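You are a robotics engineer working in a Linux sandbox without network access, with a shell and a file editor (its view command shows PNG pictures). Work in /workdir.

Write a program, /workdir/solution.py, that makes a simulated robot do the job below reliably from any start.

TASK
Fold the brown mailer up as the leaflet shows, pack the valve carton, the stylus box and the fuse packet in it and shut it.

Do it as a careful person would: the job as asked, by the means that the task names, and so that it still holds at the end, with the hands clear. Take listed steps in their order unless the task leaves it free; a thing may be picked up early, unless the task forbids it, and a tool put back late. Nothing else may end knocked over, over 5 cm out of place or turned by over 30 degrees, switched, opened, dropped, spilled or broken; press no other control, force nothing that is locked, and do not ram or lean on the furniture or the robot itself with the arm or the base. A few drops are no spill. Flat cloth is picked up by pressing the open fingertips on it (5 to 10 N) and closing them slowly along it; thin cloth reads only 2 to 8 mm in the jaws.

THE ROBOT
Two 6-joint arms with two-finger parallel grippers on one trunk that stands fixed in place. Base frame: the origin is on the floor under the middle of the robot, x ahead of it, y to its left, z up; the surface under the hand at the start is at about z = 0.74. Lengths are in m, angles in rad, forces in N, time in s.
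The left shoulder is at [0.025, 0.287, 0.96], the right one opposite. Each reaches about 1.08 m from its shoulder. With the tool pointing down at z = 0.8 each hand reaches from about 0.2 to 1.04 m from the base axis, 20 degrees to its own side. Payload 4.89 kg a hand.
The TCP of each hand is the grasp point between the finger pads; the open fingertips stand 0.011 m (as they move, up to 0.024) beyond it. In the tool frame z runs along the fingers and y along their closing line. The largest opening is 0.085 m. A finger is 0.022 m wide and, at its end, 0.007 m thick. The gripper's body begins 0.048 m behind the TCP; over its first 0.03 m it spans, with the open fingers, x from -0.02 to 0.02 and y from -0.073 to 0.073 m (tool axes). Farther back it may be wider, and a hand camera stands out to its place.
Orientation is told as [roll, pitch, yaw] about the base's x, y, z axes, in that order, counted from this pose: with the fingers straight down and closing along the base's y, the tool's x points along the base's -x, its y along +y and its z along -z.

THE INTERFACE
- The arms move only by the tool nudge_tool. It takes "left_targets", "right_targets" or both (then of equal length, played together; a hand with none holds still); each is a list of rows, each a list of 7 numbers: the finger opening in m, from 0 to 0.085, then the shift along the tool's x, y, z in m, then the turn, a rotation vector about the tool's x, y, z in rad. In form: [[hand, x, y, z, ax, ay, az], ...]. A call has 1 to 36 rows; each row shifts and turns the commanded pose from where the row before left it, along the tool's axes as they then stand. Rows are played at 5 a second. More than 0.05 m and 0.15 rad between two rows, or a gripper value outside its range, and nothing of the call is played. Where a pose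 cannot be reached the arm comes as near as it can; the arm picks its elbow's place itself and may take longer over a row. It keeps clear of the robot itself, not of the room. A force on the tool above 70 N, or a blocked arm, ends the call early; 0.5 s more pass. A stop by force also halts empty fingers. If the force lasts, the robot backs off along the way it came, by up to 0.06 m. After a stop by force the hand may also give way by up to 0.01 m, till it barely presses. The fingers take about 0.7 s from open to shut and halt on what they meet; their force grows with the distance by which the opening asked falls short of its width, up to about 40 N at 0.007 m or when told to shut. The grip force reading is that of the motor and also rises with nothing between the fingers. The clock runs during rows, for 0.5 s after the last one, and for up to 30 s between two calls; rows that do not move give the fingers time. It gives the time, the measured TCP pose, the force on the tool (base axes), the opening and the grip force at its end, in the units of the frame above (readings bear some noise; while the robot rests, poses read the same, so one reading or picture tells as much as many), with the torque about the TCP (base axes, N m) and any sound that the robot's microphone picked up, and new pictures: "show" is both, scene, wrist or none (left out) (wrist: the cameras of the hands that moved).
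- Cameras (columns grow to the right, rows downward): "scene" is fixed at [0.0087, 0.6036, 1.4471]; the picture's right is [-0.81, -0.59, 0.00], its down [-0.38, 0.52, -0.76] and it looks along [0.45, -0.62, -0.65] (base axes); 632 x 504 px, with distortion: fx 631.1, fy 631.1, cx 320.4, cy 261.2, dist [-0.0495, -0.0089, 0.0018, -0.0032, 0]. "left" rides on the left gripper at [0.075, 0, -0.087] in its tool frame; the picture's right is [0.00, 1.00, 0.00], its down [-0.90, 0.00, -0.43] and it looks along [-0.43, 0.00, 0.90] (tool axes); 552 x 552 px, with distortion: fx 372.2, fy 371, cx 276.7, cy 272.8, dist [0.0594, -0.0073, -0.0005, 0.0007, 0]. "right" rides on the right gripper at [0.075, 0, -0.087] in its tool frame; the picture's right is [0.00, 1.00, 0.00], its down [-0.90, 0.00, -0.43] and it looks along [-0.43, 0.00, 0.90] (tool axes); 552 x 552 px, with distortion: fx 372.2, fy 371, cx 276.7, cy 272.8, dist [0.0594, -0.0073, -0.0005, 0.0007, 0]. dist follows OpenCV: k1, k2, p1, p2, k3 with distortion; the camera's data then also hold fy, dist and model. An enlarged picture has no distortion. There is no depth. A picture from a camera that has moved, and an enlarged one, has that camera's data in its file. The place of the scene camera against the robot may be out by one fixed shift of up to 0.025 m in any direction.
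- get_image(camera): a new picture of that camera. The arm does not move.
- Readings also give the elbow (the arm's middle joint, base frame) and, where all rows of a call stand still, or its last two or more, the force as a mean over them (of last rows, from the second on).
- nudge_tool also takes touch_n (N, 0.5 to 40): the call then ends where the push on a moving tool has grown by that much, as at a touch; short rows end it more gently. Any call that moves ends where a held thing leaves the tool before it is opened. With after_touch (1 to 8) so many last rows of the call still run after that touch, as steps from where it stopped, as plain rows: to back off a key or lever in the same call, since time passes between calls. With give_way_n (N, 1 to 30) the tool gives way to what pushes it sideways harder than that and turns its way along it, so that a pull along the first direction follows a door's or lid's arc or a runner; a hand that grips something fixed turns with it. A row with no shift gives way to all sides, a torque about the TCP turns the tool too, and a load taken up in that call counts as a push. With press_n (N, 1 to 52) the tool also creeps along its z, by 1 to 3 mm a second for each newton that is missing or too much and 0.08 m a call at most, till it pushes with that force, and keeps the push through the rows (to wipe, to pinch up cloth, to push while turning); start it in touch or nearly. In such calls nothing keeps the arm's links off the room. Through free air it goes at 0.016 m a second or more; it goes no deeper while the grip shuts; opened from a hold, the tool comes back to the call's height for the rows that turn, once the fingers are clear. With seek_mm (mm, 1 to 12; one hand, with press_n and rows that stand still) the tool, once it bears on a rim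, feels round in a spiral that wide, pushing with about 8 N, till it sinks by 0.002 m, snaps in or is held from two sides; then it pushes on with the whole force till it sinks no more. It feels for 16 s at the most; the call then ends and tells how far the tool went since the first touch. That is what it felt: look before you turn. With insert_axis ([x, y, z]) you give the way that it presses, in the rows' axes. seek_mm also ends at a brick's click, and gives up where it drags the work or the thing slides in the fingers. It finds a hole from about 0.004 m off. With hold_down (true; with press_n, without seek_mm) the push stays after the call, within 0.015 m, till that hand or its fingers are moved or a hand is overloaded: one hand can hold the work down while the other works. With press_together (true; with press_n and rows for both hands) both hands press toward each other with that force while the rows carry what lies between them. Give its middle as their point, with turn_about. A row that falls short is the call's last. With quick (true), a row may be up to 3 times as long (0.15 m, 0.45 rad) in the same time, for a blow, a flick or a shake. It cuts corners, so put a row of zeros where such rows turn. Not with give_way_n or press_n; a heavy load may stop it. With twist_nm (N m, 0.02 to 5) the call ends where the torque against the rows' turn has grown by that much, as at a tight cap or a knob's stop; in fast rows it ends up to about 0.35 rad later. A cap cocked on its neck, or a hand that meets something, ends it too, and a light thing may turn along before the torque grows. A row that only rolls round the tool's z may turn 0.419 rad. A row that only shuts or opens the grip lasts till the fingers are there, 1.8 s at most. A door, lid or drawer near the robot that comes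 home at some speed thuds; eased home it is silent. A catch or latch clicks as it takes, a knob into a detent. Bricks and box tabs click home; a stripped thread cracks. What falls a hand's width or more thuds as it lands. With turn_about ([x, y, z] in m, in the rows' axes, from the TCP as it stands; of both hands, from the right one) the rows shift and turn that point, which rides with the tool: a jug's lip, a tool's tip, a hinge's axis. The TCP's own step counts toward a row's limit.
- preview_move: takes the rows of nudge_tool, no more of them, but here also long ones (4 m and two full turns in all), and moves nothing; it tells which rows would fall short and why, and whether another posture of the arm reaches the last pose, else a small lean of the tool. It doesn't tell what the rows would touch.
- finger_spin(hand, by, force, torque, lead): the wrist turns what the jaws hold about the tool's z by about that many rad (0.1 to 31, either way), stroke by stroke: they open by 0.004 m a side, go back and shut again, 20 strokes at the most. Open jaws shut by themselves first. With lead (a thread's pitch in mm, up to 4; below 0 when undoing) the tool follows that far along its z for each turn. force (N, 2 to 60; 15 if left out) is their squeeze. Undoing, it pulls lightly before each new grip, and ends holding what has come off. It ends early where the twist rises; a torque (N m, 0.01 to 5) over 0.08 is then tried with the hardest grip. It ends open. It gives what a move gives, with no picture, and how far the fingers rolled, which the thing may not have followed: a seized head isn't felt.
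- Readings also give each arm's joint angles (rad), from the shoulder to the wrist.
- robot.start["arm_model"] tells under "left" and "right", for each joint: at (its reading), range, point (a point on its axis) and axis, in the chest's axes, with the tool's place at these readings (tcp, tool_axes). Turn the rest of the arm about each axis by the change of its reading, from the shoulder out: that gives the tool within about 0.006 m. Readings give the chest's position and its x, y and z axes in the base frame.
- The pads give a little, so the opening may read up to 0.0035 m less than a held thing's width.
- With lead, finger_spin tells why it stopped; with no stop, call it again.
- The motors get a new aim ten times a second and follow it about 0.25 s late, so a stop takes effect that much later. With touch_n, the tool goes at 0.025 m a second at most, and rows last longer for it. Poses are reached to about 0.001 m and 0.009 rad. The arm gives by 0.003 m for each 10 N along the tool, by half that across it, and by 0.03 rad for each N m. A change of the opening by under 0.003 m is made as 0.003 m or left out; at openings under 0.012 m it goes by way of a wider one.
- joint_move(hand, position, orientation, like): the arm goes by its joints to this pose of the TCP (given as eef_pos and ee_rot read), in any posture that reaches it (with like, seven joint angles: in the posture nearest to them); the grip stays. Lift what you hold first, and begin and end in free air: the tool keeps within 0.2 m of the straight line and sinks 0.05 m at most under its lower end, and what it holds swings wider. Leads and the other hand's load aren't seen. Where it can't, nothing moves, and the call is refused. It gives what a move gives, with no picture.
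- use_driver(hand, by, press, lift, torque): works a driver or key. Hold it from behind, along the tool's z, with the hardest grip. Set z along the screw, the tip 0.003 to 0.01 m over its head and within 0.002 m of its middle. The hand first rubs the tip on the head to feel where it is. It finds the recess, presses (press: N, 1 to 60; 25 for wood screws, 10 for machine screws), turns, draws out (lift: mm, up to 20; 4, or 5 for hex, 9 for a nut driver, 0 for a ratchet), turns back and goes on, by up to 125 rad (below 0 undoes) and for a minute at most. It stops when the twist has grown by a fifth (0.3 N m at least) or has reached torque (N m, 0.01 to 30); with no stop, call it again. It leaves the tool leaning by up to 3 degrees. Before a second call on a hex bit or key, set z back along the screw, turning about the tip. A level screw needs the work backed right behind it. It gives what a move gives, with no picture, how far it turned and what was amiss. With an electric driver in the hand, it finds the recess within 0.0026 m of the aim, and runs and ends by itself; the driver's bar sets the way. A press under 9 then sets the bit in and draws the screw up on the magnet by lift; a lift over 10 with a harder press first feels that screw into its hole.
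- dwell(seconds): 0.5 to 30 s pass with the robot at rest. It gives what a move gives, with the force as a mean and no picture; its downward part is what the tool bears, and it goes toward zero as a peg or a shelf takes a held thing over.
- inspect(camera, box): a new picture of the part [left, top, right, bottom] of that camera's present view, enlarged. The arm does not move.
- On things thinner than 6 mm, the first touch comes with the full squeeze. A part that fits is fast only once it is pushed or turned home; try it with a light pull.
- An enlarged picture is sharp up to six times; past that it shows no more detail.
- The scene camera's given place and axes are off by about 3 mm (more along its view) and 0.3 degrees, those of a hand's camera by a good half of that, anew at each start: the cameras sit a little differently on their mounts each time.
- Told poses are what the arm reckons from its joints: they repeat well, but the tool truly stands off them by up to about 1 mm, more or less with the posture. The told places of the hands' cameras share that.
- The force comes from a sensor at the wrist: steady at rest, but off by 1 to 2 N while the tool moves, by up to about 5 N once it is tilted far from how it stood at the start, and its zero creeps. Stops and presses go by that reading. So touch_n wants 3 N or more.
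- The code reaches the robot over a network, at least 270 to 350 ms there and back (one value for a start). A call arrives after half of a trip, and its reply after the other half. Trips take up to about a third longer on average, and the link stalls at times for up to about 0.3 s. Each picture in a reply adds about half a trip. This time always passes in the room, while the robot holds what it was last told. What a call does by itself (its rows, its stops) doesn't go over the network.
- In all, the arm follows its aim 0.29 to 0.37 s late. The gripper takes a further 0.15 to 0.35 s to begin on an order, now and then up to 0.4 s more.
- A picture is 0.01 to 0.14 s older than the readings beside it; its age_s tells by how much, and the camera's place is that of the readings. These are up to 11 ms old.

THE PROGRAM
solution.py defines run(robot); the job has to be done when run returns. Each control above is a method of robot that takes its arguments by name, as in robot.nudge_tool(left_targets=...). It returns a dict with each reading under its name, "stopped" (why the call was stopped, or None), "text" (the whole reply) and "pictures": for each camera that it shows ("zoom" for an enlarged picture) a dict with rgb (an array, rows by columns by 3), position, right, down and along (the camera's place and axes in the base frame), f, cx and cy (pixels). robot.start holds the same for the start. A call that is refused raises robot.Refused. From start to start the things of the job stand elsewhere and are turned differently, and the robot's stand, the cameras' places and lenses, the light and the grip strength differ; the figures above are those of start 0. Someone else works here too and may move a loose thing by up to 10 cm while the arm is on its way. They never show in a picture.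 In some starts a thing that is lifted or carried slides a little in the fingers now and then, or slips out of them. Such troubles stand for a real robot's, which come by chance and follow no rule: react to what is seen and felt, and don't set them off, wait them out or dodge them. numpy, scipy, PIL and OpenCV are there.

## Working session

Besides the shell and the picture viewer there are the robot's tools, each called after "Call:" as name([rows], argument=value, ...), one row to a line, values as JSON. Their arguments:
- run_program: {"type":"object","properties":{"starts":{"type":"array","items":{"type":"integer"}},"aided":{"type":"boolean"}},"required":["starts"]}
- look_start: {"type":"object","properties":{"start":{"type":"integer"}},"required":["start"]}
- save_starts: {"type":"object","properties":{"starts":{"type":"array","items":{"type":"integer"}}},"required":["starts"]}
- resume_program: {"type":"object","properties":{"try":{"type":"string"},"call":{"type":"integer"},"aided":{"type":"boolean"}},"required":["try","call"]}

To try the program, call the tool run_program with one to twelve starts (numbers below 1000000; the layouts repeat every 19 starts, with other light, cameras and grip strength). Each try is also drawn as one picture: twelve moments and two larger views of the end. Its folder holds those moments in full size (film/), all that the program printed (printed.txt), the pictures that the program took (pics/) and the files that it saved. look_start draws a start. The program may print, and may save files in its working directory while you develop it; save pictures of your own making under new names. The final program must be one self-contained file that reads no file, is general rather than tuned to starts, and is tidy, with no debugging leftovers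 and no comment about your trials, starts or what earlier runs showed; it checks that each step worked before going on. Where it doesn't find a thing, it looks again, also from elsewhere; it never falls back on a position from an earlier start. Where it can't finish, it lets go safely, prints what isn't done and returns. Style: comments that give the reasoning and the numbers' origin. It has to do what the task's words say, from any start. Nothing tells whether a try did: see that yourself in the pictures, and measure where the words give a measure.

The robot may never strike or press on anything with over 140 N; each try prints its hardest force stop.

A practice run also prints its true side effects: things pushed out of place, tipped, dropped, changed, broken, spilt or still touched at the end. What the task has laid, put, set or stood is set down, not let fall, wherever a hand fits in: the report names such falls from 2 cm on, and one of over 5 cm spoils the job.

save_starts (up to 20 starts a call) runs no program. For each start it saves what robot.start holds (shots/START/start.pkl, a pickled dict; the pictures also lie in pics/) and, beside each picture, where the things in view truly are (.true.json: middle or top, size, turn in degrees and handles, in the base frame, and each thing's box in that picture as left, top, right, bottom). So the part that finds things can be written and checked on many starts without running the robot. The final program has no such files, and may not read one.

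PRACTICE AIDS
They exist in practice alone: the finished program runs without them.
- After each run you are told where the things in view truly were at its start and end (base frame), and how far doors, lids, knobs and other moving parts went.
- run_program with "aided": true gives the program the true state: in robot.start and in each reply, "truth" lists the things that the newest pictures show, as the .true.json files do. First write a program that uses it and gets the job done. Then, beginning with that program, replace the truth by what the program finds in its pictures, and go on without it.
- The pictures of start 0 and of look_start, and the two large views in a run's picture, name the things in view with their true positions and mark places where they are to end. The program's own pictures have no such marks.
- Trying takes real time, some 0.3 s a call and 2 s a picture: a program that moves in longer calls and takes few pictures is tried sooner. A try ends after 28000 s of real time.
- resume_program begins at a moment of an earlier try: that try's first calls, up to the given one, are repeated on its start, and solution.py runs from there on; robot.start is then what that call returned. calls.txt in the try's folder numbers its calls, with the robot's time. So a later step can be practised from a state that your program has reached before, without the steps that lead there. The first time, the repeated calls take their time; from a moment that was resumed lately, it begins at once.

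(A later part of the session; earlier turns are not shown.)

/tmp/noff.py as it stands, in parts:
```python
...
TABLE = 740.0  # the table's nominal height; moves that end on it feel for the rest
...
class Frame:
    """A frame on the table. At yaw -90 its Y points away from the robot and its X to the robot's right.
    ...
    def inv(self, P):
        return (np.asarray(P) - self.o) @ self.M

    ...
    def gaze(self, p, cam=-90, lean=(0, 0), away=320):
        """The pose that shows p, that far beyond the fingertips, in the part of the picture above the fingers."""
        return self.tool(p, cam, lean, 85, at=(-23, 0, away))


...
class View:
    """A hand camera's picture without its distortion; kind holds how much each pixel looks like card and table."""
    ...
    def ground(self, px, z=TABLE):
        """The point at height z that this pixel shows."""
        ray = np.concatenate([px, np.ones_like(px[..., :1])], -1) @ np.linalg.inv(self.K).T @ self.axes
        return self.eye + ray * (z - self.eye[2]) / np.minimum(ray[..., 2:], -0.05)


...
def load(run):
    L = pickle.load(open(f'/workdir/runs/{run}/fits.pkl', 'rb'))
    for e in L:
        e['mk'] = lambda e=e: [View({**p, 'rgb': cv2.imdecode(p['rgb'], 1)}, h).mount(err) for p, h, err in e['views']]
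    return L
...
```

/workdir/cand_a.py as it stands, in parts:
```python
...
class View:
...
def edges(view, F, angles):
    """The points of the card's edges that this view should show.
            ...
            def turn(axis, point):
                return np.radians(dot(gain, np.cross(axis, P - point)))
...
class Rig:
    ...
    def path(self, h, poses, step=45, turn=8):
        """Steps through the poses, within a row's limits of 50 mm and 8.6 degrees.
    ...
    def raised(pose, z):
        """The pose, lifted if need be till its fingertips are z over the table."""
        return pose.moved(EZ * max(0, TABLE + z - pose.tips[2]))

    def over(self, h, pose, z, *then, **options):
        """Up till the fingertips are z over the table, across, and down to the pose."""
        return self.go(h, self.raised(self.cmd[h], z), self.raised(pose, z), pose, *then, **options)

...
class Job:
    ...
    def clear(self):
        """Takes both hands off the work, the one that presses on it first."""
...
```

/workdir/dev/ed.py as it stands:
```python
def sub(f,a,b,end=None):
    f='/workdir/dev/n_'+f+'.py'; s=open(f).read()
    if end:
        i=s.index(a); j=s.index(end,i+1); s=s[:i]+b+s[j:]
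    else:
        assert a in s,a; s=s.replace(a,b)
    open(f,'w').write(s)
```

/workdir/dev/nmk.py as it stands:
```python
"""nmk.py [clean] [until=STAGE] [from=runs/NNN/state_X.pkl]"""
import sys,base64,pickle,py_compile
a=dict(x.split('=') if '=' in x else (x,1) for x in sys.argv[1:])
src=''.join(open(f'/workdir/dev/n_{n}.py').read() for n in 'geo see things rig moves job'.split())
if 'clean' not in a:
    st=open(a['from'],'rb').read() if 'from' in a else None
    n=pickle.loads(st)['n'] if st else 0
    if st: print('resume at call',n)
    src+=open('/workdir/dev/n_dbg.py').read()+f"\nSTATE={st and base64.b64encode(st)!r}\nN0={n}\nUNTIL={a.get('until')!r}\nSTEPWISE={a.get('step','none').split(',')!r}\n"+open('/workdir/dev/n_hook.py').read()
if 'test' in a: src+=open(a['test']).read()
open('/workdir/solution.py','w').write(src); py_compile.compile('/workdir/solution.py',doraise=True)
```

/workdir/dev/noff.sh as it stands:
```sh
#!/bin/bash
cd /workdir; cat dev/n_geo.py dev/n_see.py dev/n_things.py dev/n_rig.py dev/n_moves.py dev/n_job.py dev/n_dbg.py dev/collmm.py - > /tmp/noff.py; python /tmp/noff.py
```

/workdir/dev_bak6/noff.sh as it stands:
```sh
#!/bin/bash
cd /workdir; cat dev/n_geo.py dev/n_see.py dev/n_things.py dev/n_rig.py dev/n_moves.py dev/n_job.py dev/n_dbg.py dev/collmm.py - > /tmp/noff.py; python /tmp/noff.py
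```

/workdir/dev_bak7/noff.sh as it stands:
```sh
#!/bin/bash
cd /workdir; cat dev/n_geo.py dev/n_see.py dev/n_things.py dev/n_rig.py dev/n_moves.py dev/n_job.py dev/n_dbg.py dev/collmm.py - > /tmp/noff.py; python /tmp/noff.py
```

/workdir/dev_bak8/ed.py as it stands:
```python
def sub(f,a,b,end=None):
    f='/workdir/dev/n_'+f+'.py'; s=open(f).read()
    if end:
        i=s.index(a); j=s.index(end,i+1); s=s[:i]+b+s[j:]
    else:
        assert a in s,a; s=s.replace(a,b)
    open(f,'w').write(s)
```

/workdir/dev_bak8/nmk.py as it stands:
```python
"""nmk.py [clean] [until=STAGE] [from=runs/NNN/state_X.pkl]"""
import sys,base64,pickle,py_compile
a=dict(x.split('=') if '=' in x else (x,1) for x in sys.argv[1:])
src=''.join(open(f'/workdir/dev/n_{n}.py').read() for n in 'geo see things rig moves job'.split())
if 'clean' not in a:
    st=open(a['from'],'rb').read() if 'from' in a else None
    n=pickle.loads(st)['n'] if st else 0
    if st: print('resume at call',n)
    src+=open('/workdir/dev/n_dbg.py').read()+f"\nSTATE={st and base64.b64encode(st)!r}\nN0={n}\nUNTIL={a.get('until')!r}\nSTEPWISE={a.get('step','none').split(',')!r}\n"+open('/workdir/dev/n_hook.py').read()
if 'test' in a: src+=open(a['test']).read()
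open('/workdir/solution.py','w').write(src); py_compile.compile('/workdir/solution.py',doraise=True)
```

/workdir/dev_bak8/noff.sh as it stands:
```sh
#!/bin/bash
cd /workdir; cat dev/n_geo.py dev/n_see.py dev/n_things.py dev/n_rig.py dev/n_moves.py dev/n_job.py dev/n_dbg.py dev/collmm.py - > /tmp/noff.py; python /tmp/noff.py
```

View /tmp/a.png

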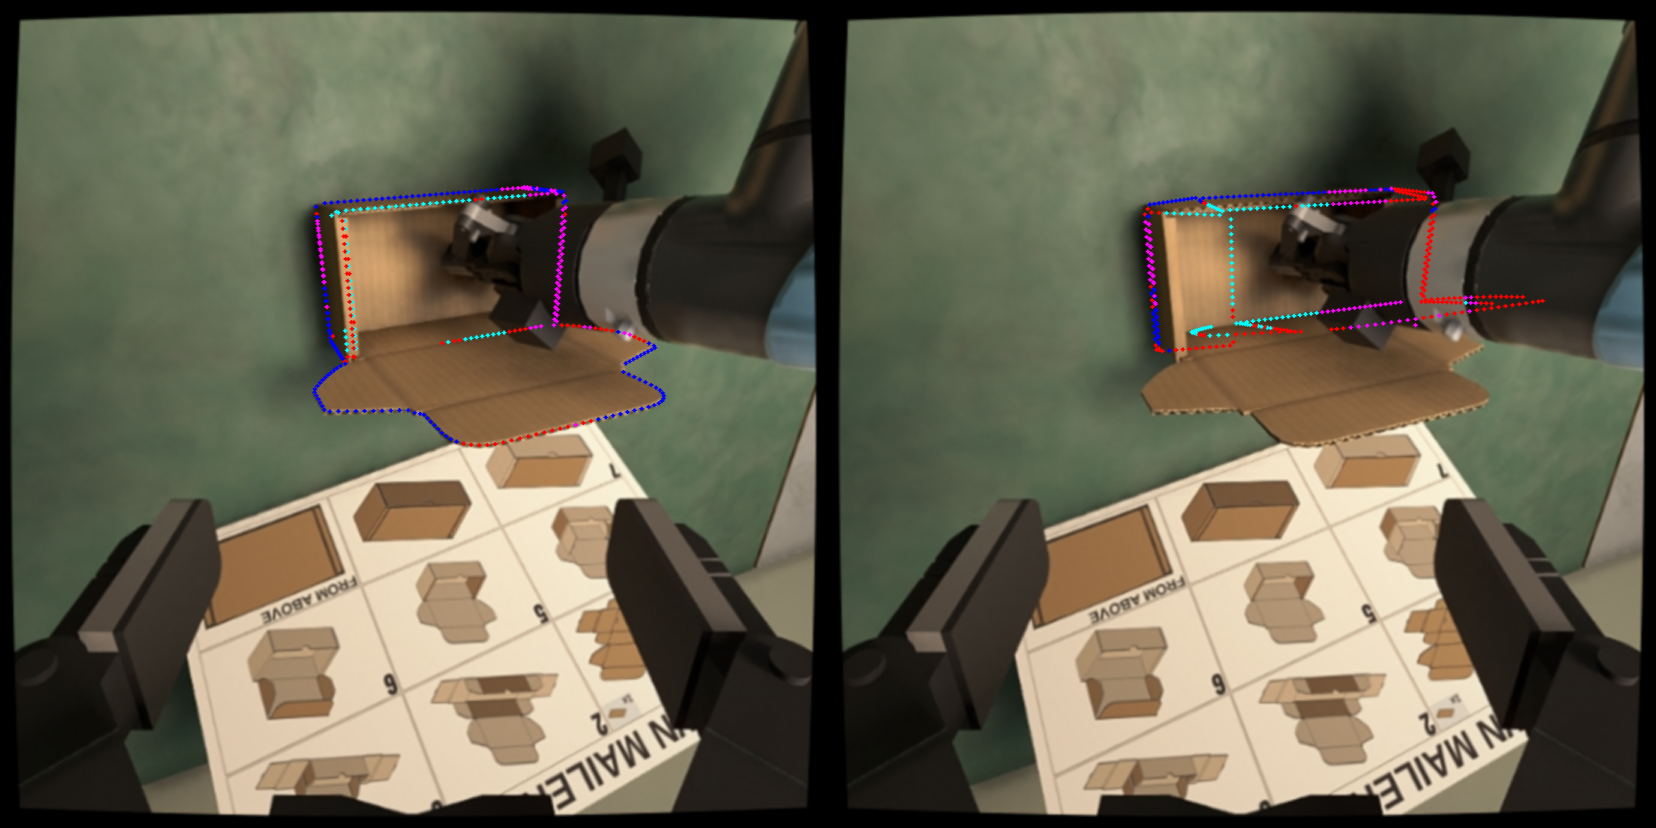

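```bash
cd /workdir; grep "packed" runs/063_start81/log.txt | cut -c1-40; ls runs/063_start81/pics/*.png | wc -l; ls runs/063_start81/pics/ | grep png | awk -F_ '$1>240 && $1<310' | tr '\n' ' '; cat runs/063_start81/pics/317_left.json | head -c 500
```

```text
[266]   packed valve [-40. -14. -32.  42
[273]   packed valve [-79. -40. -48.  42
[287]   packed stylu [  3.  38. -14.  36
[294]   packed stylu [ 33.  67. -15.  35
[308]   packed fuse  [-23.  14. -16.  29
93
241_left.png 260_left.png 264_right.png 266_right.png 270_right.png 279_right.png 298_right.png 299_right.png 303_left.png 306_left.png 307_left.png {"position": [0.3838, 0.1903, 1.1795], "right": [-0.0048, 0.926, -0.3777], "down": [0.9026, 0.1666, 0.3969], "along": [0.4304, -0.339, -0.8365], "f": 372.2, "cx": 276.7, "cy": 272.8, "fy": 371.0, "dist": [0.0594, -0.0073, -0.0005, 0.0007, 0], "model": "radial", "age_s": 0.062}
```

```bash
cd /workdir; cat > dev/yel.py <<'E'
import glob,json,os
tiles=[]
for d in sorted(glob.glob('runs/06[23]_start*')+glob.glob('runs/05[79]_start*')):
    run=d[5:]
    try: L=load(run); log=open(d+'/log.txt').read()
    except Exception: continue
    ms=list(re.finditer(r'\[(\d+)\]   packed valve.*array\(\[ *(\S+), *(\S+),',log))
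    if not ms: continue
    m=ms[-1]; n=int(m[1]); c=np.array([float(m[2]),float(m[3])]); F=Frame(*[e for e in L if e['n']<=n][-1]['fit'][0])
    P=F.gaze((0,0,15),-90,(0,13),300); eye=P.p+P.R@[75,0,-87]
    fs=[f[:-5] for f in sorted(glob.glob(d+'/pics/*.json')) if np.linalg.norm(np.array(json.load(open(f))['position'])*1000-eye)<12]
    if not fs: continue
    f=([f for f in fs if 'left' in f] or fs)[-1]
    pic=json.load(open(f+'.json')); pic['rgb']=cv2.imread(f+'.png')[...,::-1]
    v=View(pic,'left')
    r,g,b=np.log(np.moveaxis(v.rgb+4,-1,0)); y=np.where((r-g>-0.02)&(r>np.log(45)),g-b-1.2*(r-g),-1)
    px=np.argwhere(y>-2); q=F.inv(v.ground(px[:,::-1].astype(float),TABLE+T+24))[:,:2].reshape(552,552,2)
    top=(np.abs(q-c)<(9,32)).all(-1); rest=(np.abs(q)<(79,50)).all(-1)&~(np.abs(q-c)<(18,44)).all(-1)
    print(run[4:],f[-5:],'valve',np.round(np.percentile(y[top],[10,50,80]),2),'rest',np.round(np.percentile(y[rest],[50,90,98]),2),np.round(np.median(v.rgb[top],0)))
    if run in('057_start49','063_start86','063_start89','063_start81'): tiles.append(cv2.resize(pic['rgb'][60:260,170:390,::-1],None,fx=1.5,fy=1.5))
if tiles: cv2.imwrite('/tmp/b.png',np.hstack(tiles))
E
dev/noff.sh < dev/yel.py
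```

```text
start23 _left valve [0.33 0.39 0.45] rest [0.09 0.14 0.16] [243. 214. 128.]
start41 _left valve [0.41 0.46 0.5 ] rest [0.1  0.13 0.51] [224. 202. 119.]
start47 _left valve [0.41 0.45 0.49] rest [0.07 0.1  0.35] [232. 195. 107.]
start49 _left valve [0.48 0.53 0.55] rest [0.09 0.11 0.5 ] [218. 170.  74.]
start51 _left valve [0.44 0.49 0.51] rest [0.04 0.06 0.08] [199. 155.  70.]
start53 _left valve [0.4  0.46 0.51] rest [0.02 0.1  0.2 ] [252. 217. 119.]
start58 _left valve [0.47 0.53 0.58] rest [0.06 0.15 0.17] [251. 226. 121.]
start59 _left valve [0.43 0.5  0.55] rest [0.02 0.04 0.4 ] [246. 187.  83.]
start67 _left valve [0.4  0.44 0.47] rest [0.03 0.05 0.18] [242. 191.  98.]
start71 _left valve [0.35 0.4  0.43] rest [0.05 0.11 0.44] [248. 215. 129.]
start74 _left valve [0.45 0.49 0.53] rest [0.06 0.07 0.08] [215. 172.  84.]
start75 _left valve [0.46 0.52 0.57] rest [0.06 0.12 0.15] [250. 203.  99.]
start58 _left valve [0.45 0.51 0.56] rest [0.06 0.13 0.16] [250. 223. 121.]
start69 _left valve [0.45 0.48 0.52] rest [0.03 0.05 0.13] [223. 165.  73.]
start73 _left valve [0.47 0.51 0.53] rest [0.06 0.08 0.37] [207. 164.  74.]
start76 _left valve [0.47 0.51 0.53] rest [0.1  0.12 0.22] [237. 198. 100.]
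start78 _left valve [0.5  0.54 0.58] rest [0.1  0.11 0.12] [249. 201.  94.]
start79 _left valve [0.4  0.43 0.46] rest [0.01 0.03 0.05] [231. 182.  93.]
start84 _left valve [0.44 0.48 0.52] rest [0.07 0.09 0.31] [236. 185.  90.]
start81 _left valve [0.41 0.46 0.49] rest [0.05 0.07 0.39] [240. 187.  91.]
start85 _left valve [0.53 0.57 0.6 ] rest [0.14 0.16 0.17] [225. 196.  93.]
start86 _left valve [0.44 0.5  0.55] rest [0.06 0.16 0.24] [249. 225. 126.]
start87 _left valve [0.47 0.53 0.57] rest [0.08 0.09 0.17] [242. 188.  87.]
start89 _left valve [0.33 0.39 0.44] rest [0.06 0.12 0.17] [248. 226. 141.]
start90 _left valve [0.47 0.5  0.52] rest [0.07 0.09 0.21] [195. 156.  73.]
start91 _left valve [0.47 0.54 0.57] rest [0.07 0.09 0.14] [204. 163.  74.]
start93 _left valve [0.45 0.5  0.53] rest [0.09 0.11 0.36] [240. 198. 100.]
```

```bash
cd /workdir; python - <<'E'
import sys; sys.path.insert(0,'/workdir/dev')
from ed import sub
sub('things',"250 px are a sixth of its top.","400 px are a quarter of its top.")
sub('things',"len(q) > 250","len(q) > 400")
sub('things',"""    yellow more in the second. Deep shadow has no telling colour.
""","""    yellow more in the second: by about 0.5 in the logarithms, against 0.1 for card and up to 0.3 for shaded table.
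    Deep shadow has no telling colour.
""")
sub('job',"Only card and the items are in there, and the walls cast shade, so a paler yellow will do.","With no table in there to be mistaken for it, a paler yellow will do, as glare may wash it out.")
sub('job',"(79, 50), 0.25)","(79, 50), 0.31)")
sub('moves',"The sweep starts at -42, as the table bends an ear outward by up to 38 while its wall is bent over.","The sweep starts at -42, outside an ear that was bent the wrong way while its wall was raised.")
sub('moves',"needs 5 N, and at 8 N the blank would slip under the other hand; 7 mm of give in finger and card lie between.","needs 5 N, and at 8 N the blank would turn under the other hand; aiming 7 into the card gives a push between.")
sub('job',"The leaning hands' cameras come down as far as 385 to the side; the open fingers need 65 of bare table.","At 385 to the side it is clear of the leaning hands' cameras; the open fingers need 65 of bare table.")
sub('job',"well, that one is taken whose long edges push the blank round.","well, that one is taken in which the fingers push squarely on the side panels' edges.")
sub('job',"# The search takes in all that both hands reach, at any turn.","# The search takes in every place where both hands reach the blank, at any turn.")
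sub('job',"""{", ".join(to_do.values())}.')
    job.clear()
""","""{", ".join(to_do.values())}.')
    finally:
        job.clear()
""")
E
python dev/nmk.py clean; awk 'length>120{print FILENAME": "FNR": "length}' solution.py; grep -niE "trial|start [0-9]|debug|earlier run|open\(" solution.py; cp solution.py cand_a.py
```

```text
(no output)
```

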